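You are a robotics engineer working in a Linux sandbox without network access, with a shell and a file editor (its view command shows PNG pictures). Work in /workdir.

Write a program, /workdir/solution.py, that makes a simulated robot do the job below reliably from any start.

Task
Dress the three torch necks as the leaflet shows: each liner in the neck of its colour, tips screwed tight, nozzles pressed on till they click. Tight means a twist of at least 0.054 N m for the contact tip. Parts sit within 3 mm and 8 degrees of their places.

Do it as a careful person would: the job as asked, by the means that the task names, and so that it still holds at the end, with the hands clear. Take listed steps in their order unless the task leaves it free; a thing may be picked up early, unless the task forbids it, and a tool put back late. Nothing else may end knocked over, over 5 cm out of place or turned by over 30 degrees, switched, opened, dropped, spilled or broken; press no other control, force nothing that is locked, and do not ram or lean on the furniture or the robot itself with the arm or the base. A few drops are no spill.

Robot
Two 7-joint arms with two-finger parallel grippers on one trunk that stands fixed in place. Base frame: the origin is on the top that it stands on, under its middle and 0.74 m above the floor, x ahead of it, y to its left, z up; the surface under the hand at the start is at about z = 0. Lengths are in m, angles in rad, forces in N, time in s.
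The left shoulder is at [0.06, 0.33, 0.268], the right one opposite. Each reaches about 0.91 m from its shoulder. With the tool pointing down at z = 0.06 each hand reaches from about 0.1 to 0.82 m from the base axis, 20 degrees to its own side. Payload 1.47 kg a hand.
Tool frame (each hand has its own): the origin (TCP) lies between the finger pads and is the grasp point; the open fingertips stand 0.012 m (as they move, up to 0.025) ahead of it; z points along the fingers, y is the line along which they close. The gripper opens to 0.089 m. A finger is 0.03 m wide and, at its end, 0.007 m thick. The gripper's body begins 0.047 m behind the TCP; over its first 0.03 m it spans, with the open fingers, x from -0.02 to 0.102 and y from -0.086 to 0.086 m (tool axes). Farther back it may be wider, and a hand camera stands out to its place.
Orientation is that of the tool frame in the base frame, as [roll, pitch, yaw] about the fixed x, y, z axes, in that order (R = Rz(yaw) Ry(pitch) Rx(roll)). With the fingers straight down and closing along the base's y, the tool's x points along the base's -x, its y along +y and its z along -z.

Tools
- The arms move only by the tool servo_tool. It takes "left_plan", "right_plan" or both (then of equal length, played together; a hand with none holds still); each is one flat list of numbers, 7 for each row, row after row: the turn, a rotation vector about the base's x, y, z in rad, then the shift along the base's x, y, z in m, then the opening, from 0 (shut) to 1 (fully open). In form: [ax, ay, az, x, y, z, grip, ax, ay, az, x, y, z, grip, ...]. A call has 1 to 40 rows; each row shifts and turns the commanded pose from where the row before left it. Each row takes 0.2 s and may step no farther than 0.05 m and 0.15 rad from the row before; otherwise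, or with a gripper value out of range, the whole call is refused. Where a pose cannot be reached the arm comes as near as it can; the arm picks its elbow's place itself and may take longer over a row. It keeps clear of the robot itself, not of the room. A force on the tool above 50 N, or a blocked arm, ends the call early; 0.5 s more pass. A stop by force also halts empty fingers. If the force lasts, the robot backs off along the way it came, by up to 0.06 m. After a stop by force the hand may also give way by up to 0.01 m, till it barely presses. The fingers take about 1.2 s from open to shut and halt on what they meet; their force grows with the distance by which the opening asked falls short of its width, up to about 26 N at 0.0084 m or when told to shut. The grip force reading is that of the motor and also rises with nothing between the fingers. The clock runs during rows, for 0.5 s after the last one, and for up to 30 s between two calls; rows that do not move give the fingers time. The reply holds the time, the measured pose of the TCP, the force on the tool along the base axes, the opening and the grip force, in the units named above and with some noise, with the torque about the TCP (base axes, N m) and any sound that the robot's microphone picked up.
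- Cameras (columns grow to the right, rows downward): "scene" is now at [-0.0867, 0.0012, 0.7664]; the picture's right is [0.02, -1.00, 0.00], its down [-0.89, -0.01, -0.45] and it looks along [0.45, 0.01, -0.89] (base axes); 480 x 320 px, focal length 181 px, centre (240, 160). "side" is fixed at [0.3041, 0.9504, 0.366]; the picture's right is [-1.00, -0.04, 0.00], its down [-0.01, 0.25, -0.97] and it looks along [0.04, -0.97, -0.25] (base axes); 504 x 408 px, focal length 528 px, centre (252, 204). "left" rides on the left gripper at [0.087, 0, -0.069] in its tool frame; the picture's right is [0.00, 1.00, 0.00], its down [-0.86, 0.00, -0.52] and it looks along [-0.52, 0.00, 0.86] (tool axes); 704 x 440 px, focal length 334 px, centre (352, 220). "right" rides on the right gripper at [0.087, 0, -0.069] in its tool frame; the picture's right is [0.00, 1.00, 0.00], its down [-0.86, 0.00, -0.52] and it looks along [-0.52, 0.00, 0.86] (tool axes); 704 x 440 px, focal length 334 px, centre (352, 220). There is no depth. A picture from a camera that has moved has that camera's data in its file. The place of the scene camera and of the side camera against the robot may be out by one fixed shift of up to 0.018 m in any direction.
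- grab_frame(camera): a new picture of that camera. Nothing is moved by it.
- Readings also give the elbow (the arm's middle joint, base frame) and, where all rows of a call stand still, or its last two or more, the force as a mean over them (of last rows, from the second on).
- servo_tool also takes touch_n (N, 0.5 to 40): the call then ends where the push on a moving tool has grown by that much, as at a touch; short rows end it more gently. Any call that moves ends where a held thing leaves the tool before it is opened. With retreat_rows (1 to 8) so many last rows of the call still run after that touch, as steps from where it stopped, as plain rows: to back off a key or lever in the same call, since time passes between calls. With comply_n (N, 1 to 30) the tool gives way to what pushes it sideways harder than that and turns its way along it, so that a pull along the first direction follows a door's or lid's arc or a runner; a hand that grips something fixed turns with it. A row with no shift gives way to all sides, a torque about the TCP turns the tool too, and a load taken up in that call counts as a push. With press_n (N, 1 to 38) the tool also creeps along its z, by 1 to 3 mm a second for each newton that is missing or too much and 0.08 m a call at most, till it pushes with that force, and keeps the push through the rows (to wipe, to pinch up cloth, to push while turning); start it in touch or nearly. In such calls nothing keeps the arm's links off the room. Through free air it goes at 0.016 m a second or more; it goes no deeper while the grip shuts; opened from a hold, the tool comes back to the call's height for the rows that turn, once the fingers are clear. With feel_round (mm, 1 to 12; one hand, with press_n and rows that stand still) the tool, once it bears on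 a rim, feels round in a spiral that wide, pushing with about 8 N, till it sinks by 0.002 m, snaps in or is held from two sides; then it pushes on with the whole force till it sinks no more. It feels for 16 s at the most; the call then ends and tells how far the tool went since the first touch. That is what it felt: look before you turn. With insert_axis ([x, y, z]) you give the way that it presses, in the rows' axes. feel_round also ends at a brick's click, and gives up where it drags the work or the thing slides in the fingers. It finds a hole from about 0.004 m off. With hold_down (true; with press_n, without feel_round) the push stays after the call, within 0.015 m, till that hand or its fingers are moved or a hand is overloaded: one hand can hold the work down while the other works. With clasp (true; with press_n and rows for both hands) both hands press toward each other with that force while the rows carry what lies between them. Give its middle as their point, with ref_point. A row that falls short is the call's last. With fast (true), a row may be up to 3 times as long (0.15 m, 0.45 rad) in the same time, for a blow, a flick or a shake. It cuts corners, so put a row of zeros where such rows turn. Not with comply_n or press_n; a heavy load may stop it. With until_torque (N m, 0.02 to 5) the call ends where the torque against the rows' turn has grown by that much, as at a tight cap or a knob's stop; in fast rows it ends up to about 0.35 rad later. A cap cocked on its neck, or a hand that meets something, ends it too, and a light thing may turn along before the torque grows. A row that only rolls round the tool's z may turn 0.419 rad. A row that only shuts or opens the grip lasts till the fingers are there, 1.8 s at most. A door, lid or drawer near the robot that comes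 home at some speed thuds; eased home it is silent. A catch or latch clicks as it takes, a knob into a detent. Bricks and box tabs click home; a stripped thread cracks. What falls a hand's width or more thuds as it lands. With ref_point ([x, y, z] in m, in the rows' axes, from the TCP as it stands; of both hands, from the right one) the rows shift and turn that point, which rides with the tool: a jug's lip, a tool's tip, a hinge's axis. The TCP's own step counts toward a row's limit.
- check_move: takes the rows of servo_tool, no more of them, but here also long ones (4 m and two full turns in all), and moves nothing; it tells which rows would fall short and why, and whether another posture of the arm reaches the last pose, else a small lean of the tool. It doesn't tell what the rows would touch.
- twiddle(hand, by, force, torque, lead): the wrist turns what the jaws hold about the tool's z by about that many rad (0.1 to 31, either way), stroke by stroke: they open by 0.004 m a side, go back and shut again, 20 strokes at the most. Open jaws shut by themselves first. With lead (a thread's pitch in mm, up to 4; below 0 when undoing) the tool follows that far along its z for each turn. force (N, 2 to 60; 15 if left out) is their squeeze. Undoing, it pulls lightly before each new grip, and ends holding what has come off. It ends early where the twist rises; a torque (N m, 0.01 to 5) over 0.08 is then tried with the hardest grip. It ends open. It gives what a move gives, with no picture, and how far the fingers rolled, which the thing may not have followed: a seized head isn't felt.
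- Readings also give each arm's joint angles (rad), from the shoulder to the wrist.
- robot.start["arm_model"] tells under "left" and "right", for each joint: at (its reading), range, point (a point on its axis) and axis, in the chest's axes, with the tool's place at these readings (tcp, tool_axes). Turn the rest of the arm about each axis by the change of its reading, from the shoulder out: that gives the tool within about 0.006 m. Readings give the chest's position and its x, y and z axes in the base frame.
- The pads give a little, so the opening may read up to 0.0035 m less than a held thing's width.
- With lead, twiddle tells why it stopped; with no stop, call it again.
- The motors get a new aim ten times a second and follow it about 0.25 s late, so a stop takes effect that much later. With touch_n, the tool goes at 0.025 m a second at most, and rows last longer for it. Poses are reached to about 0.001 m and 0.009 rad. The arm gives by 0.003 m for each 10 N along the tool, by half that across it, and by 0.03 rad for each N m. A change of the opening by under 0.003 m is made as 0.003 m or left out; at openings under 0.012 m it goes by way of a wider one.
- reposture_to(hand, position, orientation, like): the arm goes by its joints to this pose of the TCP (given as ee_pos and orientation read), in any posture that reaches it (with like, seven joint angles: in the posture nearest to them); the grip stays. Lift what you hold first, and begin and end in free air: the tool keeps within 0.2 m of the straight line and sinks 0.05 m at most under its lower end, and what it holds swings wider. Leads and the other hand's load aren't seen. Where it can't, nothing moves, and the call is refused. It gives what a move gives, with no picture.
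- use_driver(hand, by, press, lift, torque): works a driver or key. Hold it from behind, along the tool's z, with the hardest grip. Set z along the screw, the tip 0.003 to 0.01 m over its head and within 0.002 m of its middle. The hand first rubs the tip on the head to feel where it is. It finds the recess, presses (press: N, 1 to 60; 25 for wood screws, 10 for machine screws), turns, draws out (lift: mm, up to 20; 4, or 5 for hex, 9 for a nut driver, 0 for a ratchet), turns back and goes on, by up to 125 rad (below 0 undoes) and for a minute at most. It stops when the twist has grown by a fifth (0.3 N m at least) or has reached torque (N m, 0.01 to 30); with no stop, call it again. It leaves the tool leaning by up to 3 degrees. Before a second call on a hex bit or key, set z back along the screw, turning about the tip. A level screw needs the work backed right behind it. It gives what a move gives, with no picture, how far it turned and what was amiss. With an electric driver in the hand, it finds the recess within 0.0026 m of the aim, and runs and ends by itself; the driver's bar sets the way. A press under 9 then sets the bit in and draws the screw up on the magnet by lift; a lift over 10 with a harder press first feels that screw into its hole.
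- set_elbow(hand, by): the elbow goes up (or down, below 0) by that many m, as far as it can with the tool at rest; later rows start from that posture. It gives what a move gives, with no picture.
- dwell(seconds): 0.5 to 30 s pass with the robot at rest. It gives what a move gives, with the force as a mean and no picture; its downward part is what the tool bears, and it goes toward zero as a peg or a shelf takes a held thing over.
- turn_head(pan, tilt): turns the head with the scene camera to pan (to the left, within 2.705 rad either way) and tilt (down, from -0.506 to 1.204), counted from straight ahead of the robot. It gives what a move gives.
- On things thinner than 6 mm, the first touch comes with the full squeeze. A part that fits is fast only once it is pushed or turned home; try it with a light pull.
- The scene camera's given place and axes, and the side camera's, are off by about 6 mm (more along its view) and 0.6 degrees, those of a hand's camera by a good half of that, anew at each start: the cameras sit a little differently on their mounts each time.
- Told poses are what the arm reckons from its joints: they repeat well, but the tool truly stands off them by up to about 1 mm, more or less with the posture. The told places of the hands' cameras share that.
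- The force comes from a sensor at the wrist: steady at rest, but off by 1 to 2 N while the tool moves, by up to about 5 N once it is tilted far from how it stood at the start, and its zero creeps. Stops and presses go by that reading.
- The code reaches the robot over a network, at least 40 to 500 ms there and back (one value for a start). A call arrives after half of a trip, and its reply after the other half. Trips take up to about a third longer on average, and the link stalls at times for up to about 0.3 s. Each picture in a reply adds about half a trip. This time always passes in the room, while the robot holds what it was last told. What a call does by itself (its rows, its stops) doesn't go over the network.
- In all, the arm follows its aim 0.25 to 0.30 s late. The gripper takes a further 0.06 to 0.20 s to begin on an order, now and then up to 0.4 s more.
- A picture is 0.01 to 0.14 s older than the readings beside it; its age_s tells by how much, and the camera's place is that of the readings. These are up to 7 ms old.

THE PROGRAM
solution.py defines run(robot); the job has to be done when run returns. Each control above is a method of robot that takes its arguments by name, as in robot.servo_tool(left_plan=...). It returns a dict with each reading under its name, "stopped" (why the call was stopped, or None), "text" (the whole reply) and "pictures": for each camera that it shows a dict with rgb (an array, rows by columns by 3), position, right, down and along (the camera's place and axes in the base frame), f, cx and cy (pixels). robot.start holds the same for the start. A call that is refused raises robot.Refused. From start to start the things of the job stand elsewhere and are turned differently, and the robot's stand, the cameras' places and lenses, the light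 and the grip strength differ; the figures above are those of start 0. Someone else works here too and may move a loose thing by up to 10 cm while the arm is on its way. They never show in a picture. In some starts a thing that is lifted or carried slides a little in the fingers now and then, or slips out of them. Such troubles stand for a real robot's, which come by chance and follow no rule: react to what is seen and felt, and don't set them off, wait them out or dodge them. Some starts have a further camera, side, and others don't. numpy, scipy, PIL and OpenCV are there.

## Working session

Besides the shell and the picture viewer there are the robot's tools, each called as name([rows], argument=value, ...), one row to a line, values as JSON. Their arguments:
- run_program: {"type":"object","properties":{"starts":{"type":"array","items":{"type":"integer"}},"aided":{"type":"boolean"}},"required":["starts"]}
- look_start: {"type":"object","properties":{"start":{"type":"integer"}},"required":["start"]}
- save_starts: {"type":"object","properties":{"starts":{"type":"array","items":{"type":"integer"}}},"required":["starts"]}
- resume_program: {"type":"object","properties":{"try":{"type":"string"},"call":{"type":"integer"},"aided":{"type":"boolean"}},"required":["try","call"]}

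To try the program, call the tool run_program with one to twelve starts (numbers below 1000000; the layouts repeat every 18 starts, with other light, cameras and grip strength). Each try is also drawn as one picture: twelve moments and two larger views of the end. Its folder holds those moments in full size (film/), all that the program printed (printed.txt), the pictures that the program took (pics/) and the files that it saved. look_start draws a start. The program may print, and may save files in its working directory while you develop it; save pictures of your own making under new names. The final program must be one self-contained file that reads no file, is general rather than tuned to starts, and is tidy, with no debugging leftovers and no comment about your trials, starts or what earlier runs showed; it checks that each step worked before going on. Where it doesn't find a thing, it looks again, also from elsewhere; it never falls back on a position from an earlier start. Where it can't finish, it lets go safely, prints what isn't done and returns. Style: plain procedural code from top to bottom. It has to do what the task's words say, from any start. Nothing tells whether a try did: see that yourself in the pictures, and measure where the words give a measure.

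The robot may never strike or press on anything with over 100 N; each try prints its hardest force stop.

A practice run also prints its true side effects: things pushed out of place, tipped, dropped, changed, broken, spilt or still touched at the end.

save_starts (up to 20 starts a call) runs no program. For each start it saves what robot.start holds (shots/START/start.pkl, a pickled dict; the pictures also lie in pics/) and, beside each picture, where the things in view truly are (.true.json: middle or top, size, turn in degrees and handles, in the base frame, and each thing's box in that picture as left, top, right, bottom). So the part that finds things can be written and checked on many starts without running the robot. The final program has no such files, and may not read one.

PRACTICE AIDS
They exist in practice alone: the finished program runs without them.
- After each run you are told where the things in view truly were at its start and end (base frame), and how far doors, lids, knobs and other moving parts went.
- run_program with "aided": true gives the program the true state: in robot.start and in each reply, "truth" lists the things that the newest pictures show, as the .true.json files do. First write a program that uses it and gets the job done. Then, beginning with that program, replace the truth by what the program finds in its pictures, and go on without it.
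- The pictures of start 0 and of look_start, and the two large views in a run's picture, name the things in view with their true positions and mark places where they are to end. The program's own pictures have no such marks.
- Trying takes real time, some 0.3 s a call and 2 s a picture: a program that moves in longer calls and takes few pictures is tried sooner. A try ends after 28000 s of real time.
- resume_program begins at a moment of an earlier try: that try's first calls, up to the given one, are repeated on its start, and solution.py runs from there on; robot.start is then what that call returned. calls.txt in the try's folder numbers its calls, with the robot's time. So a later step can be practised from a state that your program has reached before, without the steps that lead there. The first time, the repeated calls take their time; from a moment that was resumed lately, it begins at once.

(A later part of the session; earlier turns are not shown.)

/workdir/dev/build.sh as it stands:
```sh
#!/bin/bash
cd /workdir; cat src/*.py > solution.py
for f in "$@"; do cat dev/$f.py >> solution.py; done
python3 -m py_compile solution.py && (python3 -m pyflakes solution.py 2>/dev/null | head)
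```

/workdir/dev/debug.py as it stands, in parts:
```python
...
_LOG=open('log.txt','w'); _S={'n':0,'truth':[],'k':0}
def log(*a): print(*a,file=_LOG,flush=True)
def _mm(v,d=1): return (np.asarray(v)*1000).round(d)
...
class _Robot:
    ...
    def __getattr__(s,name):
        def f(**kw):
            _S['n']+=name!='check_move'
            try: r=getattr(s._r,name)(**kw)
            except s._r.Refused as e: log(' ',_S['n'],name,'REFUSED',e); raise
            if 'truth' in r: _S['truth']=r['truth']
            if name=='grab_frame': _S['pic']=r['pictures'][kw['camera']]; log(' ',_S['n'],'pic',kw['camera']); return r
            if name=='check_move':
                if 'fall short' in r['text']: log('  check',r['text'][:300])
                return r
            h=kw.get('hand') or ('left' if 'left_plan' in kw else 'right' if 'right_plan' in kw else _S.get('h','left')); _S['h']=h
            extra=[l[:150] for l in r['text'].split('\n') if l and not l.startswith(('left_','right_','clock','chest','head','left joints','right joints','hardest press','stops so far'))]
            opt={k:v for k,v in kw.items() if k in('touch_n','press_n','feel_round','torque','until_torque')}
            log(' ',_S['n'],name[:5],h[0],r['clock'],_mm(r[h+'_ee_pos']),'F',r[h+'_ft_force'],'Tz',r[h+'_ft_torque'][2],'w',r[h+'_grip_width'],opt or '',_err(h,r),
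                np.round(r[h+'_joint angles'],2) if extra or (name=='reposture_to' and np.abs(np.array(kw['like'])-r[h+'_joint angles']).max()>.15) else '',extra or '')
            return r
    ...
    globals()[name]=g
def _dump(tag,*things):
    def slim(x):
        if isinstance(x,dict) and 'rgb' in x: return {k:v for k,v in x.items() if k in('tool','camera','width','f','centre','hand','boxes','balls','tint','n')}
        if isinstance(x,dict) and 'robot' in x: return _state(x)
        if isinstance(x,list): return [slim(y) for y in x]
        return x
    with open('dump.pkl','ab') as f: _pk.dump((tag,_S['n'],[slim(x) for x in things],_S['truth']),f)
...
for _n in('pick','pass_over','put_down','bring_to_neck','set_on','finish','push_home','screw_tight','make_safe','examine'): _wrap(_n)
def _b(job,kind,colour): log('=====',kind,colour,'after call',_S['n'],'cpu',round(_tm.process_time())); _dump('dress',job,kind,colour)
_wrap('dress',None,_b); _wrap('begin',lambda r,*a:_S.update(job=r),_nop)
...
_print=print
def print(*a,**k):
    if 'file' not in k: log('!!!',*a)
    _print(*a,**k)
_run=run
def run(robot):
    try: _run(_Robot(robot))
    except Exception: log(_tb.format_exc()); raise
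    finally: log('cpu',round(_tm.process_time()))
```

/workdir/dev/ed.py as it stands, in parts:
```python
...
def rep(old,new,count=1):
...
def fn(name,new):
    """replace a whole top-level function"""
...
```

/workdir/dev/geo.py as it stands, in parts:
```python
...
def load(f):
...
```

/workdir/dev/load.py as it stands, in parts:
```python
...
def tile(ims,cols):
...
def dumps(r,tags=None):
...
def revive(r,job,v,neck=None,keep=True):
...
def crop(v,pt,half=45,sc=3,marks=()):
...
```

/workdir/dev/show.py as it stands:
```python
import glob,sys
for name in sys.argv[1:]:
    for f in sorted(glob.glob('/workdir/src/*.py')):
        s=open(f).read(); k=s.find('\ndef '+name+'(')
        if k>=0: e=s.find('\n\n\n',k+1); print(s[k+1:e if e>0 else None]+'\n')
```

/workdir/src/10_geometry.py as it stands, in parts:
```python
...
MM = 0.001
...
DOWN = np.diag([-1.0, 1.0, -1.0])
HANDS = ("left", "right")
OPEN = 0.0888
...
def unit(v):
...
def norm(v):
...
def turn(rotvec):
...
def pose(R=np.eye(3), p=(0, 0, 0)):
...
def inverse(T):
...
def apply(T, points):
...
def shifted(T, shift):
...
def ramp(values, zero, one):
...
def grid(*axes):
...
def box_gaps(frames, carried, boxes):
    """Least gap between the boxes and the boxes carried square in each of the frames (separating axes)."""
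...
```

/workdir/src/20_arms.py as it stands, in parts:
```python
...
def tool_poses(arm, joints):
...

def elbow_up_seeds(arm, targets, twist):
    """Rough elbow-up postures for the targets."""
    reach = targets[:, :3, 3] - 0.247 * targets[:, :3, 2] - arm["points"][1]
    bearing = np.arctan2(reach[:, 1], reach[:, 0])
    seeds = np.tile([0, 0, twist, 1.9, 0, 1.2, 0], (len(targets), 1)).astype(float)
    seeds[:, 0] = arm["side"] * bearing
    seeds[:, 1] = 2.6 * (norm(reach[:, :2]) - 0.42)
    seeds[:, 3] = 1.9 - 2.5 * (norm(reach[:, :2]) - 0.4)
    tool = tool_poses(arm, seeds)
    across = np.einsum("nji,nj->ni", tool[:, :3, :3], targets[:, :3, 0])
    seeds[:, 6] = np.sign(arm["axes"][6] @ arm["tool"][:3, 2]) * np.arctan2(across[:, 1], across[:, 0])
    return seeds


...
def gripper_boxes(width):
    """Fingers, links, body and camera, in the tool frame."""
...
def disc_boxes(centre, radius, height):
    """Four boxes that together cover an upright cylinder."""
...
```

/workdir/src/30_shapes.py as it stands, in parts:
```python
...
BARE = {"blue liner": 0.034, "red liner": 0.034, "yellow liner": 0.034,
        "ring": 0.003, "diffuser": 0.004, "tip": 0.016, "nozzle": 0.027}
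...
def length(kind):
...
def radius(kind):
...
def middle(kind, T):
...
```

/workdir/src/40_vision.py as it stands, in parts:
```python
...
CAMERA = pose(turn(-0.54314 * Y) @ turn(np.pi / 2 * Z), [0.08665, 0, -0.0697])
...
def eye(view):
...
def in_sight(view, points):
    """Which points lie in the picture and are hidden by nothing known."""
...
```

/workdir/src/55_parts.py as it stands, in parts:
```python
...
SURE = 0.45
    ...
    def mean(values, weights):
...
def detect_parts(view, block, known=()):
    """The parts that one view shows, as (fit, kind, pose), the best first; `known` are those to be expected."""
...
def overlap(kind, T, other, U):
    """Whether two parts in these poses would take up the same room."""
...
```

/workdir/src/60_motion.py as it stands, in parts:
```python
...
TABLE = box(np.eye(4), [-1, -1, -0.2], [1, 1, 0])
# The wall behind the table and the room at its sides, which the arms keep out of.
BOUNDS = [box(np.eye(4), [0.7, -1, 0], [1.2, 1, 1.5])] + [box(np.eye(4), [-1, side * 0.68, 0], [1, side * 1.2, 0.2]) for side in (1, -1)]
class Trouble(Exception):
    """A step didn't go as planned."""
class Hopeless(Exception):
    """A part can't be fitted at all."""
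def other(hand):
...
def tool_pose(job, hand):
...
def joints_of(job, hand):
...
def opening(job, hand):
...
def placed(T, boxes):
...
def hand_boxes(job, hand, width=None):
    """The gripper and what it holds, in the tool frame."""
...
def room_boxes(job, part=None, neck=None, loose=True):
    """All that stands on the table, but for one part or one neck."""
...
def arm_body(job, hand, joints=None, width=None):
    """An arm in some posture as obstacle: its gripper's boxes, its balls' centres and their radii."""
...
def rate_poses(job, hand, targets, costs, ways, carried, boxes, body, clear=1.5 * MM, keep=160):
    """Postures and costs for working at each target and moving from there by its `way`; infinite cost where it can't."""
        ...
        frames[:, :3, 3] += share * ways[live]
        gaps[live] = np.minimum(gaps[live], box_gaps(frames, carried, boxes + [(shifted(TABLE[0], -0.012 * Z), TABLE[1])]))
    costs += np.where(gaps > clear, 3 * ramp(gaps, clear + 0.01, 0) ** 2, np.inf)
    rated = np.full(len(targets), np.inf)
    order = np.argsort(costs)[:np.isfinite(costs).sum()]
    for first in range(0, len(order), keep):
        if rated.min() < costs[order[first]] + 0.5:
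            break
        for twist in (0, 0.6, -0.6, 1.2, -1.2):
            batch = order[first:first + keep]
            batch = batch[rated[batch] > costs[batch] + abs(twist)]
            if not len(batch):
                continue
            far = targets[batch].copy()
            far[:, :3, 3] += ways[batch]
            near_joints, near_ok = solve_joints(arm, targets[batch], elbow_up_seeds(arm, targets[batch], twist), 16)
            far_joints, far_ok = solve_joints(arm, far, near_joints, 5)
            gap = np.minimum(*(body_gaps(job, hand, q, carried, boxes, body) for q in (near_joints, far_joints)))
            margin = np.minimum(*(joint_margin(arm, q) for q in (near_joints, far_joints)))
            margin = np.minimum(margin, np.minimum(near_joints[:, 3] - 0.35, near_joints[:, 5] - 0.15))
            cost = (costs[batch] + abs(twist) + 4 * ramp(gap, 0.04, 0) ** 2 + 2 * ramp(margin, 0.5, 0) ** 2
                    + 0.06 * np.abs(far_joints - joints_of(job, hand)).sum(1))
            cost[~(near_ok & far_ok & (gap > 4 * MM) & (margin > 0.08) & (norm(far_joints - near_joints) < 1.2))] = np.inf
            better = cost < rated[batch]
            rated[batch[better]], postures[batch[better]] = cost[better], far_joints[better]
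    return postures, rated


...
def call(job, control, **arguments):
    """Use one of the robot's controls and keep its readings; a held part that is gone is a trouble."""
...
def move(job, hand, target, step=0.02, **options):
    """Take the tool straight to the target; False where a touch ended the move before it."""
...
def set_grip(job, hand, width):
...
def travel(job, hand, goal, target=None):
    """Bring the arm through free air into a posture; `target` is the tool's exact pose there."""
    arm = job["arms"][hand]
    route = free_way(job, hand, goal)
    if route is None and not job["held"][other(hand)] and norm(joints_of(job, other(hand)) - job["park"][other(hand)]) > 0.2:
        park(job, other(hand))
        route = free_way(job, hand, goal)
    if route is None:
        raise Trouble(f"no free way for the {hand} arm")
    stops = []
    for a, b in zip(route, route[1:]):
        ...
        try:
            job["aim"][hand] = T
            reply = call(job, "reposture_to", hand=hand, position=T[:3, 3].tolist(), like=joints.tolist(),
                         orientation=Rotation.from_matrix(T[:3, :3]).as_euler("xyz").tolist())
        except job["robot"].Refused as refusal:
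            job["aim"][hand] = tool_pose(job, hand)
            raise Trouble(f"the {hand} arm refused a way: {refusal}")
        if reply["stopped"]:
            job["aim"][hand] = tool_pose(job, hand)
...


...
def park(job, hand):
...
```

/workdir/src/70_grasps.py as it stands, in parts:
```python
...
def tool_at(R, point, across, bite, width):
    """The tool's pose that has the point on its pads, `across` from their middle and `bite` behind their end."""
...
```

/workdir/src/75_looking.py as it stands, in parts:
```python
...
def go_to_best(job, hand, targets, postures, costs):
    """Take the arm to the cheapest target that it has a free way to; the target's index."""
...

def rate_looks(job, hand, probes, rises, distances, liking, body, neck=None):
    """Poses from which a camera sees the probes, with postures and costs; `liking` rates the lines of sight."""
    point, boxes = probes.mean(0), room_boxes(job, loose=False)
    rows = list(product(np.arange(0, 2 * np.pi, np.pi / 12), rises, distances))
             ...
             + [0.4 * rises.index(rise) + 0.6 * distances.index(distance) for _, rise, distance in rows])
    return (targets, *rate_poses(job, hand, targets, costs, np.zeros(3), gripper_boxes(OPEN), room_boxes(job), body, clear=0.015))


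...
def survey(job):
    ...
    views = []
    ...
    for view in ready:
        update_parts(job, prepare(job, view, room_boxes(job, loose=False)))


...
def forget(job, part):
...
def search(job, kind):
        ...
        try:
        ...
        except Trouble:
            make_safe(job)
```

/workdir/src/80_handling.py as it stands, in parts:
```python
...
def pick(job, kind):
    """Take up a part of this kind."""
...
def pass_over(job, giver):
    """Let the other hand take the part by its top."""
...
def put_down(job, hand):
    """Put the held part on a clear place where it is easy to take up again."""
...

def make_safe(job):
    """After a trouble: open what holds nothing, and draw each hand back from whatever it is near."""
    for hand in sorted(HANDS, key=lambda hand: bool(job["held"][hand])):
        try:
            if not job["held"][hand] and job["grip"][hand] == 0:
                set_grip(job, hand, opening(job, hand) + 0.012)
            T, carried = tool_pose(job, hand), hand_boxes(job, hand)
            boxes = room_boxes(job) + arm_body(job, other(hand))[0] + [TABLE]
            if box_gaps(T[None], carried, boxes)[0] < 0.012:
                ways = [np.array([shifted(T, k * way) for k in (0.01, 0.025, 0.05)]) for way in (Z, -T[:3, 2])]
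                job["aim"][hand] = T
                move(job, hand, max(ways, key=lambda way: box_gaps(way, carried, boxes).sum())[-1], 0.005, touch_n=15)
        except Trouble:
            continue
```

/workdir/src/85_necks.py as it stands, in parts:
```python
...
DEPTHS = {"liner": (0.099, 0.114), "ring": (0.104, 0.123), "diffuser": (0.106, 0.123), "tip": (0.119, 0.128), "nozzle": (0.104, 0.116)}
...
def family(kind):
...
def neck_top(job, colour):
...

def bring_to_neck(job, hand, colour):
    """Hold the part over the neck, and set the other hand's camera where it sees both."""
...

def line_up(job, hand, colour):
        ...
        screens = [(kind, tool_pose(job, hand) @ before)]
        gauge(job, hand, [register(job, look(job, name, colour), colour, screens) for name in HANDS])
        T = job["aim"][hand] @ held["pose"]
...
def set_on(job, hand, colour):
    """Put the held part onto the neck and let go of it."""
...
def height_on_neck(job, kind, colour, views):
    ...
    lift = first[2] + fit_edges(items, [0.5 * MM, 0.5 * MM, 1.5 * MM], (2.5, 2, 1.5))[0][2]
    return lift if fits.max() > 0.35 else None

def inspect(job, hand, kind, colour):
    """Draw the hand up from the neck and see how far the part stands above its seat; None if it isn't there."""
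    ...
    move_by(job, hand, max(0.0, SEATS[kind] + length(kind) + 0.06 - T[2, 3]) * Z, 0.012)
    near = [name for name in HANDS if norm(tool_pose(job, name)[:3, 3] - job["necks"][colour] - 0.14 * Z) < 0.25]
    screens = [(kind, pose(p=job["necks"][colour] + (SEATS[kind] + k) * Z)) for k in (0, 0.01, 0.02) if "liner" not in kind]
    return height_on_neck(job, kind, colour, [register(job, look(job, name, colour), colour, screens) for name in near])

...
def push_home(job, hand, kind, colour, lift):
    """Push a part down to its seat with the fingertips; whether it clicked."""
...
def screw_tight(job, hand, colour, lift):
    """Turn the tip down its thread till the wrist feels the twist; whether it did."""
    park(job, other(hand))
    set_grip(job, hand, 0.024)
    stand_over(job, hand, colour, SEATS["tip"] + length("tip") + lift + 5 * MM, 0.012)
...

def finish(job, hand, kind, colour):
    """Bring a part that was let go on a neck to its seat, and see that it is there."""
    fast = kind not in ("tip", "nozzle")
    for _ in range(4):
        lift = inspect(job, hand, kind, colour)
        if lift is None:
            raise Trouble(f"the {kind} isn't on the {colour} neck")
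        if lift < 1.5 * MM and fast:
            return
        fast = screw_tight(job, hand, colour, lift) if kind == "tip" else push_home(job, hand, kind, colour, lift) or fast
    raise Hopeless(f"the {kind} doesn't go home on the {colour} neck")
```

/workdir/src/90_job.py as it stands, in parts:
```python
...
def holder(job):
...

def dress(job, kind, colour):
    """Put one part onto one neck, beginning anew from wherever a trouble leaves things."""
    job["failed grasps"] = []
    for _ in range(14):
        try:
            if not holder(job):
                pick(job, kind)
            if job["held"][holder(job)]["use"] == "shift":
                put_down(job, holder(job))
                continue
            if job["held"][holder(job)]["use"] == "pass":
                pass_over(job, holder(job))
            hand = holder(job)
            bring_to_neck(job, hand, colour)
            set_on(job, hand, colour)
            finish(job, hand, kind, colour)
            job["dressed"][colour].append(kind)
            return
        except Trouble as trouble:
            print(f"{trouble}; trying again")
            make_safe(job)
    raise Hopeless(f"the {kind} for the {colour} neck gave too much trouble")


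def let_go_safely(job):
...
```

```bash
cd /workdir && python3 - <<'EOF'
exec(open('/workdir/dev/ed.py').read())
rep("fits.max() > 0.35","fits.max() > 0.38")
# flipped wrist
rep('''def elbow_up_seeds(arm, targets, twist):
    """Rough elbow-up postures for the targets."""''','''def elbow_up_seeds(arm, targets, twist, wrist=0):
    """Rough elbow-up postures for the targets; `wrist` is 1 or -1 to turn it over, which reaches closer to the base."""''')
rep("seeds = np.tile([0, 0, twist, 1.9, 0, 1.2, 0], (len(targets), 1)).astype(float)","seeds = np.tile([0, 0, twist, 1.9, 2.6 * wrist, -0.4 if wrist else 1.2, 0], (len(targets), 1)).astype(float)")
rep('''        for twist in (0, 0.6, -0.6, 1.2, -1.2):
            batch = order[first:first + keep]
            batch = batch[rated[batch] > costs[batch] + abs(twist)]
''','''        for twist, wrist in POSTURES:
            extra, batch = abs(twist) + 0.5 * abs(wrist), order[first:first + keep]
            batch = batch[costs[batch] + extra < np.minimum(rated[batch], rated.min() + 2)]
''')
rep("elbow_up_seeds(arm, targets[batch], twist), 16)","elbow_up_seeds(arm, targets[batch], twist, wrist), 16)")
rep("near_joints[:, 5] - 0.15))","np.abs(near_joints[:, 5]) - 0.1))")
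rep("cost = (costs[batch] + abs(twist) + 4","cost = (costs[batch] + extra + 4")
rep('''# The wall behind''','''# The postures that are tried: the twist of the upper arm, and the way the wrist is turned over.
POSTURES = [(0, 0), (0.6, 0), (-0.6, 0), (1.2, 0), (-1.2, 0), *product((0.5, -0.5), (1, -1))]
# The wall behind''')
# travel fallback
rep('''        except job["robot"].Refused as refusal:
            job["aim"][hand] = tool_pose(job, hand)
            raise Trouble(f"the {hand} arm refused a way: {refusal}")
        if reply["stopped"]:''','''        except job["robot"].Refused:
            job["aim"][hand] = before
            for step in [*tool_poses(arm, np.linspace(joints_of(job, hand), joints, 4)[1:-1]), T]:
                move(job, hand, step, 0.03)
            continue
        if reply["stopped"]:''')
rep('''        try:
            job["aim"][hand] = T
            reply = call(job, "reposture_to"''','''        before, job["aim"][hand] = job["aim"][hand], T
        try:
            reply = call(job, "reposture_to"''')
fn('update_parts','''
def evidence(fit):
    return 0.55 * float(ramp(fit, 0.2, 0.8))


def update_parts(job, view):
    """Let a view confirm, move, add or strike off parts; a part's "fit" is how far it is believed in."""
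    found = [(fit, kind, T) for fit, kind, T in detect_parts(view, job["block"], [(p["kind"], p["pose"]) for p in job["parts"]])
             if unit(eye(view) - middle(kind, T))[2] > 0.5]
    for part in job["parts"]:
        kind, centre = part["kind"], middle(part["kind"], part["pose"])
        away, part["seen"] = norm(centre - eye(view)), 0.0
        same = [entry for entry in found if entry[1] == kind and norm(middle(kind, entry[2]) - centre) < 0.008 + 0.2 * length(kind)]
        if same:
            fit, _, T = same[0]
            found = [entry for entry in found if entry is not same[0]]
            part["fit"], part["seen"] = 1 - (1 - part["fit"]) * (1 - evidence(fit)), fit
            detail = fit * unit(eye(view) - centre)[2] / away
            if detail > 0.8 * part["detail"] or (away < 0.22 and fit > 0.6):
                part["pose"], part["detail"] = T, detail
        elif away < 0.6 and eye(view)[2] > 0.55 * away:
            probes = apply(part["pose"], grid([-1, 1], [-1, 1], [0.5, 1]).reshape(-1, 3) * [radius(kind), radius(kind), length(kind)])
            if in_sight(view, probes).mean() > 0.8:
                if part["fit"] > SURE:
                    job["last seen"][kind] = centre
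                part["fit"] *= 0.2 if away < 0.35 else 0.6
    job["parts"] = [part for part in job["parts"] if part["fit"] > 0.07]
    for fit, kind, T in found:
        job["parts"].append({"kind": kind, "pose": T, "fit": evidence(fit), "seen": fit, "detail": 0.7 * fit / norm(T[:3, 3] - eye(view))})
    for part in sorted(job["parts"], key=lambda part: part["seen"]):
        if any(entry["seen"] > max(0.5, part["seen"]) and overlap(part["kind"], part["pose"], entry["kind"], entry["pose"]) for entry in job["parts"]):
            forget(job, part)
''')
fn('make_safe','''
def make_safe(job):
    """After a trouble: open what holds nothing, and draw each low hand back from whatever it is near."""
    for hand in sorted(HANDS, key=lambda hand: bool(job["held"][hand])):
        try:
            if not job["held"][hand] and job["grip"][hand] == 0:
                set_grip(job, hand, opening(job, hand) + 0.012)
            T, carried = tool_pose(job, hand), hand_boxes(job, hand)
            boxes = room_boxes(job) + arm_body(job, other(hand))[0] + [TABLE]
            ways = [np.array([shifted(T, k * way) for k in (0, 0.01, 0.025, 0.04)]) for way in (Z, -T[:3, 2])]
            gaps = [box_gaps(way, carried, boxes) for way in ways]
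            k = np.argmax([gap.sum() for gap in gaps])
            if gaps[k][0] < 0.012 or (T[2, 3] < 0.2 and gaps[k].min() > 0.01):
                job["aim"][hand] = T
                move(job, hand, ways[k][-1], 0.005, touch_n=15)
        except Trouble:
            continue
''')
fn('bring_to_neck','''
def bring_to_neck(job, hand, kind, colour):
    """Set the hand over the neck, with the part or to work on it, and the other hand's camera where it sees both."""
    spotter, neck, width = other(hand), job["necks"][colour], 2 * radius(kind)
    U = job["held"][hand]["pose"] if job["held"][hand] else inverse(tool_at(DOWN, BARE[kind] * Z, 0, 0, width))
    low, high = DEPTHS[family(kind)][0], neck_top(job, colour) + 0.02 + length(kind) * (not job["held"][hand])
    targets = np.array([pose(turn(yaw * Z), neck + low * Z) @ inverse(U) for yaw in np.arange(0, 6.2, np.pi / 12)])
    park(job, spotter)
    postures, costs = rate_poses(job, hand, targets, 0.5 + 0.5 * targets[:, 0, 0], (high - low) * Z, gripper_boxes(width + 0.012),
                                 room_boxes(job, neck=colour), arm_body(job, spotter))
    go_to_best(job, hand, np.array([shifted(T, (high - low) * Z) for T in targets]), postures, costs)
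    tool = tool_pose(job, hand)
    bare = apply(tool @ U, np.linspace(0.05, 0.6, 8)[:, None] * length(kind) * Z)[:8 * bool(job["held"][hand])]
    boxes, centres, radii = arm_body(job, hand)
    sweep = placed(shifted(tool, (low - high) * Z), gripper_boxes(width + 0.012))[6:]
    if kind == "tip":
        sweep += disc_boxes(neck + 0.21 * Z, 0.11, 0.1)
    sight = unit(apply(tool, CAMERA[:3, 3]) - bare.mean(0)) if len(bare) else Z
    go_to_best(job, spotter, *rate_looks(job, spotter, np.vstack([bare, neck + np.outer([0.09, 0.1, 0.11, 0.12], Z)]), (0.3, 0.15, 0.5),
                                         (0.23, 0.27, 0.31), lambda sights: 5 * ramp(sights @ sight, 0.2, 0.9),
                                         (boxes[:12], centres, radii), colour, sweep))
    set_grip(job, spotter, OPEN)
''')
rep("def rate_looks(job, hand, probes, rises, distances, liking, body, neck=None):","def rate_looks(job, hand, probes, rises, distances, liking, body, neck=None, sweep=()):")
rep("point, boxes = probes.mean(0), room_boxes(job, loose=False)","point, boxes = probes.mean(0), room_boxes(job) + list(sweep)")
rep("gripper_boxes(OPEN), room_boxes(job), body, clear=0.015))","gripper_boxes(OPEN), boxes, body, clear=0.012))")
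rep('''    park(job, other(hand))
    set_grip(job, hand, 0.024)''','''    set_grip(job, hand, 0.024)''')
rep('''    near = [name for name in HANDS if norm(tool_pose(job, name)[:3, 3] - job["necks"][colour] - 0.14 * Z) < 0.25]
''','')
rep("colour, screens) for name in near])","colour, screens) for name in HANDS])")
fn('finish','''
def finish(job, hand, kind, colour):
    """Bring a part that was let go on a neck to its seat and see that it is there; False if it isn't on the neck."""
    fast = kind not in ("tip", "nozzle")
    for _ in range(4):
        lift = inspect(job, hand, kind, colour)
        if lift is None or (lift < 2 * MM and fast):
            return lift is not None
        fast = screw_tight(job, hand, colour, lift) if kind == "tip" else push_home(job, hand, kind, colour, lift) or fast
    raise Hopeless(f"the {kind} doesn't go home on the {colour} neck")
''')
fn('dress','''
def dress(job, kind, colour):
    """Put one part onto one neck, beginning anew from wherever a trouble leaves things."""
    job["failed grasps"], unchecked = [], []
    for _ in range(14):
        try:
            if unchecked and not holder(job):
                hand = unchecked.pop()
                bring_to_neck(job, hand, kind, colour)
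            else:
                hand = fetch(job, kind)
                bring_to_neck(job, hand, kind, colour)
                unchecked = [hand, other(hand)]
                set_on(job, hand, colour)
            if finish(job, hand, kind, colour):
                job["dressed"][colour].append(kind)
                return
            print(f"the {kind} isn't to be seen on the {colour} neck")
            unchecked = unchecked[1:]
        except Trouble as trouble:
            print(f"{trouble}; trying again")
            make_safe(job)
    raise Hopeless(f"the {kind} for the {colour} neck gave too much trouble")
''')
rep('''def dress(job, kind, colour):''','''def fetch(job, kind):
    """Get a part of this kind into a hand that holds it by its top; that hand."""
    if not holder(job):
        pick(job, kind)
    if job["held"][holder(job)]["use"] == "shift":
        put_down(job, holder(job))
        pick(job, kind)
    if job["held"][holder(job)]["use"] == "shift":
        raise Trouble(f"the {kind} still lies awkwardly")
    if job["held"][holder(job)]["use"] == "pass":
        pass_over(job, holder(job))
    return holder(job)


def dress(job, kind, colour):''')
rep("_S['n']+=name!='check_move'","_S['n']+=1")
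rep("'cpu',round(_tm.process_time())); _dump","'cpu',round(_tm.process_time()),'wall',round(_tm.time()-_T0)); _S['k']=0; _dump")
rep("def log(*a):","_T0=_tm.time()\ndef log(*a):")
rep("""    if 'file' not in k: log('!!!',*a)
    _print(*a,**k)""","""    _print(*a,**k)
    if 'file' not in k:
        log('!!!',*a); _S['k']+=1
        if _S['k']>6 or isinstance(a[0],Hopeless): raise _Abort
class _Abort(BaseException): pass""")
rep("    except Exception: log(_tb","    except _Abort: pass\n    except Exception: log(_tb")
rep("finally: log('cpu',round(_tm.process_time()))","finally: log('cpu',round(_tm.process_time()),'wall',round(_tm.time()-_T0))")
rep("def _slim_unused","",0) if 0 else None
rep("def _dump(tag,*things):","def _dump(tag,*things):")
EOF
python3 - <<'EOF'
s=open('/workdir/dev/load.py').read()
print('ok')
EOF
cp /tmp/t4.py dev/t4.py; OMP_NUM_THREADS=1 timeout 570 python3 dev/t4.py
```

```text
ok
0 tip [ 0.18  -0.356] shift right 8.6 tilt 36.0 [ 0.1 -0.2  0.   2.8 -0.2  1.2 -0.1] 0.014 2
0 nozzle [ 0.109 -0.22 ] pass left 4.9 tilt 8.0 [ 1.5  0.3  0.   2.1 -0.1  0.6 -2.5] 0.014 None
0 nozzle [0.293 0.012] shift right 10.1 tilt 12.0 [ 1.1  0.   0.   2.5 -0.4  0.6 -1.4] 0.014 3
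1 ring [ 0.035 -0.106] fit left 2.2 tilt 12.0 [ 1.   0.3  0.6  2.2 -0.   0.9  0.7] 0.014 4
1 diffuser [ 0.321 -0.117] fit right 2.7 tilt 0.0 [ 0.7 -0.2  0.   2.7 -0.   0.6  0.7] 0.014 2
1 tip [ 0.237 -0.36 ] pass left 5.7 tilt 0.0 [ 1.   1.1  0.6  0.9 -0.6  1.3  2.5] 0.014 3
1 nozzle [ 0.354 -0.224] shift right 6.6 tilt 0.0 [ 0.4 -0.3  0.   2.8 -0.   0.6 -2.8] 0.014 3
1 nozzle [ 0.152 -0.303] shift left 10.7 tilt 24.0 [1.2 0.9 0.  1.2 0.4 1.3 1.1] 0.014 3
2 diffuser [0.054 0.214] fit left 3.6 tilt 35.0 [ 1.4 -0.3  0.   2.8  0.1  1.2  0.1] 0.014 3
2 nozzle [ 0.002 -0.183] pass left 4.5 tilt 8.0 [ 0.5  0.6  1.2  2.2 -0.8  0.7 -1.6] 0.014 3
3 diffuser [0.152 0.36 ] fit left 4.8 tilt 35.0 [-0.3 -0.3  0.   2.9  0.   1.2  0. ] 0.014 2
3 diffuser [0.172 0.305] fit right 2.9 tilt 24.0 [1.2 0.8 0.  1.3 0.5 1.1 1.2] 0.014 2
3 tip [0.439 0.028] shift left 6.5 tilt 0.0 [0.7 0.3 0.  2.2 0.  0.7 0.7] 0.014 2
3 tip [ 0.214 -0.293] pass right 5.5 tilt 8.0 [-0.5 -0.2  0.5  2.8 -2.8 -0.7  0.5] 0.014 2
3 tip [ 0.242 -0.16 ] pass left 3.9 tilt 8.0 [ 1.2  0.4  0.   2.  -0.2  0.7 -1.6] 0.014 3
4 diffuser [0.101 0.202] fit right 2.3 tilt 12.0 [1.4 0.3 0.  2.1 0.3 0.6 2.1] 0.014 None
4 tip [ 0.369 -0.208] pass right 3.7 tilt 0.0 [ 0.3 -0.1  0.   2.7  0.   0.6 -2.5] 0.014 2
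4 tip [0.342 0.013] shift left 6.4 tilt 0.0 [ 0.8  0.1  0.   2.4 -0.   0.7  0.1] 0.014 2
4 nozzle [ 0.249 -0.319] pass left 3.7 tilt 8.0 [ 1.3  0.9  0.   1.2  0.2  1.1 -1.5] 0.014 3
5 diffuser [0.2   0.305] fit right 2.5 tilt 12.0 [1.3 0.7 0.  1.5 0.3 0.9 1.7] 0.014 2
5 nozzle [ 0.201 -0.443] pass right 4.1 tilt 16.0 [-0.8 -0.5  0.   2.9  0.   1.   1.6] 0.014 2
6 tip [ 0.222 -0.374] shift right 7.9 tilt 36.0 [-0.3 -0.1  0.   2.6  0.   1.2  0. ] 0.014 2
6 tip [ 0.401 -0.101] pass right 3.9 tilt 0.0 [0.6 0.  0.  2.5 0.  0.6 1.2] 0.014 2
6 nozzle [ 0.114 -0.411] shift right 10.2 tilt 36.0 [-1.1 -0.3  0.   2.8  0.1  1.2  0. ] 0.014 2
7 diffuser [0.212 0.403] fit left 2.4 tilt 24.0 [-0.5 -0.3  0.   2.8  0.   1.1  0. ] 0.014 2
7 tip [ 0.222 -0.104] shift left 8.3 tilt 24.0 [ 1.4  0.1  0.   2.4 -0.8  0.6 -1.3] 0.014 3
7 tip [ 0.344 -0.16 ] pass left 3.6 tilt 0.0 [ 1.1  0.5  0.   1.8 -0.   0.8 -1.6] 0.014 3
7 nozzle [ 0.141 -0.395] shift right 10.1 tilt 36.0 [-1.3 -0.3  0.   2.9  0.2  1.2  0.2] 0.014 2
8 tip [ 0.297 -0.41 ] pass right 4.0 tilt 8.0 [-0.3 -0.4  0.   2.9  0.   0.8  0.1] 0.014 2
8 tip [ 0.265 -0.022] shift left 6.7 tilt 0.0 [ 1.1  0.   0.   2.5 -0.   0.6 -2.1] 0.014 3
8 nozzle [ 0.172 -0.287] pass left 8.0 tilt 18.0 [ 1.3  0.6  0.   1.7  0.4  0.8 -2.7] 0.014 None
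9 tip [ 0.193 -0.337] shift right 8.2 tilt 36.0 [-0.2 -0.2  0.   2.8  0.1  1.2  0.1] 0.014 2
9 tip [ 0.273 -0.032] shift right 7.7 tilt 12.0 [ 1.1 -0.1  0.   2.6 -0.4  0.6 -1.4] 0.014 3
10 tip [ 0.453 -0.005] pass right 3.8 tilt 8.0 [ 0.7  0.3  0.   2.1  0.2  0.8 -1.8] 0.014 2
10 tip [0.266 0.127] shift right 7.4 tilt 0.0 [ 1.2  0.3  0.   2.1  0.   0.7 -2.5] 0.014 3
10 nozzle [ 0.284 -0.022] shift right 7.5 tilt 12.0 [ 1.1  0.   0.   2.5 -0.3  0.7 -1.1] 0.014 3
11 diffuser [ 0.371 -0.035] fit right 2.6 tilt 0.0 [ 0.8  0.1  0.   2.4 -0.   0.7  0.8] 0.014 2
11 tip [0.371 0.036] shift left 11.2 tilt 24.0 [ 0.6  0.3  0.   2.1  0.3  1.1 -2.5] 0.008 3
11 nozzle [ 0.023 -0.245] shift right 11.1 tilt 36.0 [ 2.5 -0.3  0.   2.9 -0.2  1.2 -0.1] 0.014 None
11 nozzle [ 0.215 -0.275] pass left 3.8 tilt 8.0 [ 1.3  0.6  0.   1.7  0.2  0.8 -2.7] 0.014 3
11 nozzle [ 0.211 -0.193] pass left 4.7 tilt 8.0 [ 1.3  0.3  0.   2.1 -0.   0.6  1.7] 0.014 3
12 diffuser [ 0.294 -0.015] fit right 3.2 tilt 35.0 [ 1.2 -0.1  0.   2.7 -1.1  0.6 -0.9] 0.014 3
13 tip [ 0.249 -0.099] shift left 10.9 tilt 36.0 [ 1.4  0.2  0.   2.3 -1.   0.8 -0.9] 0.014 3
13 tip [ 0.062 -0.146] pass left 3.1 tilt 0.0 [ 1.   0.3  0.6  2.2 -0.3  0.7 -0.8] 0.014 None
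13 nozzle [ 0.252 -0.029] shift left 10.0 tilt 36.0 [ 1.4  0.   0.   2.6 -1.1  0.7 -0.9] 0.014 3
14 nozzle [ 0.368 -0.065] shift right 8.2 tilt 0.0 [0.7 0.1 0.  2.4 0.  0.6 0.5] 0.014 3
15 tip [ 0.181 -0.241] pass left 4.5 tilt 0.0 [ 1.3  0.6  0.   1.7 -0.   0.9  1.1] 0.014 None
15 tip [ 0.194 -0.188] pass left 4.2 tilt 0.0 [ 1.4  0.4  0.   1.9 -0.   0.8  1.9] 0.014 3
15 nozzle [ 0.258 -0.406] pass right 3.9 tilt 8.0 [ 0.5 -0.3 -0.5  2.8  2.7 -0.6  0.1] 0.014 2
16 diffuser [0.129 0.222] fit right 2.5 tilt 12.0 [1.4 0.4 0.  2.1 0.3 0.6 2.2] 0.014 3
16 tip [ 0.283 -0.05 ] shift left 8.7 tilt 36.0 [ 1.4  0.3  0.   2.1 -0.7  1.  -0.7] 0.014 3
16 nozzle [ 0.18  -0.271] pass left 3.6 tilt 8.0 [1.3 0.5 0.  1.8 0.2 0.8 2.1] 0.014 3
17 diffuser [ 0.164 -0.241] fit left 2.1 tilt 12.0 [1.3 0.4 0.  1.9 0.3 0.7 2. ] 0.014 3
17 tip [ 0.263 -0.092] shift left 7.1 tilt 0.0 [ 1.1  0.2  0.   2.2  0.   0.7 -1.4] 0.014 3
17 tip [ 0.25  -0.514] pass right 3.6 tilt 0.0 [-0.3 -0.6 -0.6  3.  -0.5  0.8 -2.8] 0.014 2
17 nozzle [ 0.216 -0.389] pass right 6.0 tilt 8.0 [ 0.6 -0.3 -0.5  2.9  2.7 -0.7 -2.3] 0.014 2
1.4903533378343903
```

```bash
cd /workdir && dev/build.sh debug
```

```text
(no output)
```

run_program(starts=[5,12,3], aided=true)

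```text
start 5: the program ran to its end; ended at 140 s after 47 calls; force stops 0; side effects: none; picture: runs/010_start5/film.png
truly, at the start (base frame, m): blue wire liner middle [0.405, 0.2, 0.029], turned -90.0 degrees; insulator ring middle [0.238, 0.081, 0.006], turned -75.0 degrees; gas diffuser middle [0.441, -0.072, 0.007], turned 140.0 degrees; red wire liner middle [0.405, 0.15, 0.029], turned -90.0 degrees; insulator ring middle [0.242, 0.194, 0.006], turned 43.0 degrees; gas diffuser middle [0.146, 0.017, 0.007], turned -83.0 degrees; yellow wire liner middle [0.405, 0.25, 0.029], turned -90.0 degrees; gas diffuser middle [0.2, 0.305, 0.007], turned -90.0 degrees; contact tip middle [0.203, -0.038, 0.006], turned 50.0 degrees; plated nozzle middle [0.201, -0.443, 0.013], turned 41.0 degrees; contact tip middle [0.175, -0.204, 0.006], turned -122.0 degrees; plated nozzle middle [0.249, -0.249, 0.013], turned -125.0 degrees; contact tip middle [0.201, -0.101, 0.006], turned 162.0 degrees; plated nozzle middle [0.339, -0.303, 0.013], turned 70.0 degrees; leaflet middle [0.591, 0.026, 0.133], turned -92.0 degrees
truly, at the end (base frame, m): blue wire liner middle [0.405, 0.2, 0.029], turned -90.0 degrees; insulator ring middle [0.238, 0.081, 0.006], turned -75.0 degrees; gas diffuser middle [0.441, -0.072, 0.007], turned 140.0 degrees; red wire liner middle [0.405, 0.15, 0.029], turned -90.0 degrees; insulator ring middle [0.242, 0.194, 0.006], turned 43.0 degrees; gas diffuser middle [0.146, 0.017, 0.007], turned -83.0 degrees; yellow wire liner middle [0.405, 0.25, 0.029], turned -90.0 degrees; gas diffuser middle [0.2, 0.305, 0.007], turned -90.0 degrees; contact tip middle [0.203, -0.038, 0.006], turned 50.0 degrees; plated nozzle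 middle [0.201, -0.443, 0.013], turned 41.0 degrees; contact tip middle [0.175, -0.204, 0.006], turned -122.0 degrees; plated nozzle middle [0.249, -0.249, 0.013], turned -125.0 degrees; contact tip middle [0.201, -0.101, 0.006], turned 162.0 degrees; plated nozzle middle [0.339, -0.303, 0.013], turned 70.0 degrees; leaflet middle [0.591, 0.026, 0.133], turned -92.0 degrees
no grasp suits the blue liner; trying again
the blue liner can't be got at; trying again
no grasp suits the blue liner; trying again
the blue liner can't be got at; trying again
no grasp suits the blue liner; trying again
the blue liner can't be got at; trying again
no grasp suits the blue liner; trying again

start 12: the program ran to its end; ended at 748 s after 424 calls; force stops 0; side effects: none; picture: runs/010_start12/film.png
truly, at the start (base frame, m): blue wire liner middle [0.405, 0.2, 0.029], turned -90.0 degrees; insulator ring middle [0.26, 0.32, 0.006], turned 167.0 degrees; gas diffuser middle [0.434, 0.304, 0.007], turned 118.0 degrees; red wire liner middle [0.405, 0.15, 0.029], turned -90.0 degrees; insulator ring middle [0.483, 0.273, 0.006], turned -75.0 degrees; gas diffuser middle [0.457, -0.105, 0.007], turned -70.0 degrees; yellow wire liner middle [0.405, 0.25, 0.029], turned -90.0 degrees; insulator ring middle [0.445, 0.068, 0.006], turned -165.0 degrees; gas diffuser middle [0.294, -0.015, 0.007], turned 66.0 degrees; plated nozzle middle [0.229, -0.258, 0.013], turned 143.0 degrees; contact tip middle [0.436, -0.367, 0.006], turned 69.0 degrees; plated nozzle middle [0.2, -0.078, 0.013], turned -165.0 degrees; contact tip middle [0.447, -0.153, 0.006], turned -121.0 degrees; plated nozzle middle [0.356, -0.245, 0.013], turned 12.0 degrees; leaflet middle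 [0.616, -0.042, 0.133], turned -100.0 degrees
truly, at the end (base frame, m): blue wire liner middle [0.34, 0.035, 0.117], turned 162.0 degrees; insulator ring middle [0.34, -0.135, 0.098], turned -58.0 degrees; gas diffuser middle [0.34, 0.035, 0.111], turned -100.0 degrees; red wire liner middle [0.34, -0.049, 0.117], turned -108.0 degrees; insulator ring middle [0.34, -0.049, 0.098], turned -129.0 degrees; gas diffuser middle [0.34, -0.05, 0.111], turned 39.0 degrees; yellow wire liner middle [0.34, -0.135, 0.117], turned -158.0 degrees; insulator ring middle [0.34, 0.035, 0.098], turned 137.0 degrees; gas diffuser middle [0.294, -0.015, 0.007], turned 66.0 degrees; contact tip middle [0.217, -0.152, 0.006], turned -91.0 degrees; plated nozzle middle [0.229, -0.258, 0.013], turned 143.0 degrees; contact tip middle [0.436, -0.367, 0.006], turned 69.0 degrees; plated nozzle middle [0.2, -0.078, 0.013], turned -165.0 degrees; contact tip middle [0.447, -0.153, 0.006], turned -121.0 degrees; plated nozzle middle [0.356, -0.245, 0.013], turned 12.0 degrees; leaflet middle [0.616, -0.042, 0.133], turned -100.0 degrees
the blue liner can't be lined up; trying again
the ring can't be lined up; trying again
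the diffuser isn't as it was seen before; trying again
the diffuser isn't as it was seen before; trying again
the diffuser isn't as it was seen before; trying again
the diffuser isn't as it was seen before; trying again
the diffuser can't be got at; trying again
the diffuser isn't as it was seen before; trying again
the diffuser isn't as it was seen before; trying again

start 3: the program ran to its end; ended at 863 s after 424 calls; force stops 0; side effects: none; picture: runs/010_start3/film.png
truly, at the start (base frame, m): blue wire liner middle [0.405, 0.2, 0.029], turned -90.0 degrees; insulator ring middle [0.341, 0.164, 0.006], turned -113.0 degrees; gas diffuser middle [0.152, 0.36, 0.007], turned 75.0 degrees; red wire liner middle [0.405, 0.15, 0.029], turned -90.0 degrees; insulator ring middle [0.222, -0.077, 0.006], turned 162.0 degrees; gas diffuser middle [0.195, 0.007, 0.007], turned -133.0 degrees; yellow wire liner middle [0.405, 0.25, 0.029], turned -90.0 degrees; insulator ring middle [0.348, 0.299, 0.006], turned 113.0 degrees; gas diffuser middle [0.172, 0.305, 0.007], turned 117.0 degrees; contact tip middle [0.439, 0.028, 0.006], turned 2.0 degrees; plated nozzle middle [0.106, -0.158, 0.013], turned 6.0 degrees; contact tip middle [0.214, -0.293, 0.006], turned -45.0 degrees; plated nozzle middle [0.457, -0.128, 0.013], turned 109.0 degrees; contact tip middle [0.242, -0.16, 0.006], turned -170.0 degrees; plated nozzle middle [0.426, -0.245, 0.013], turned -23.0 degrees; leaflet middle [0.622, -0.075, 0.133], turned -81.0 degrees
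truly, at the end (base frame, m): blue wire liner middle [0.34, 0.035, 0.117], turned 101.0 degrees; insulator ring middle [0.34, -0.049, 0.098], turned -133.0 degrees; gas diffuser middle [0.152, 0.36, 0.007], turned 75.0 degrees; red wire liner middle [0.34, -0.05, 0.117], turned -103.0 degrees; insulator ring middle [0.34, 0.036, 0.098], turned 179.0 degrees; gas diffuser middle [0.34, 0.036, 0.111], turned -128.0 degrees; yellow wire liner middle [0.34, -0.135, 0.117], turned -136.0 degrees; insulator ring middle [0.34, -0.135, 0.098], turned 57.0 degrees; gas diffuser middle [0.34, -0.05, 0.111], turned -70.0 degrees; contact tip middle [0.439, 0.028, 0.006], turned 2.0 degrees; plated nozzle middle [0.106, -0.158, 0.013], turned 6.0 degrees; contact tip middle [0.214, -0.293, 0.006], turned -45.0 degrees; plated nozzle middle [0.457, -0.128, 0.013], turned 109.0 degrees; contact tip middle [0.242, -0.16, 0.006], turned -170.0 degrees; plated nozzle middle [0.426, -0.245, 0.013], turned -23.0 degrees
no grasp suits the blue liner; trying again
the blue liner can't be got at; trying again
the blue liner isn't as it was seen before; trying again
no grasp suits the blue liner; trying again
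the blue liner can't be got at; trying again
the blue liner isn't as it was seen before; trying again
the ring can't be lined up; trying again
the diffuser isn't as it was seen before; trying again
the diffuser isn't as it was seen before; trying again
the diffuser isn't as it was seen before; trying again
the diffuser isn't as it was seen before; trying again
the diffuser isn't as it was seen before; trying again
the diffuser isn't as it was seen before; trying again
the diffuser isn't as it was seen before; trying again
```

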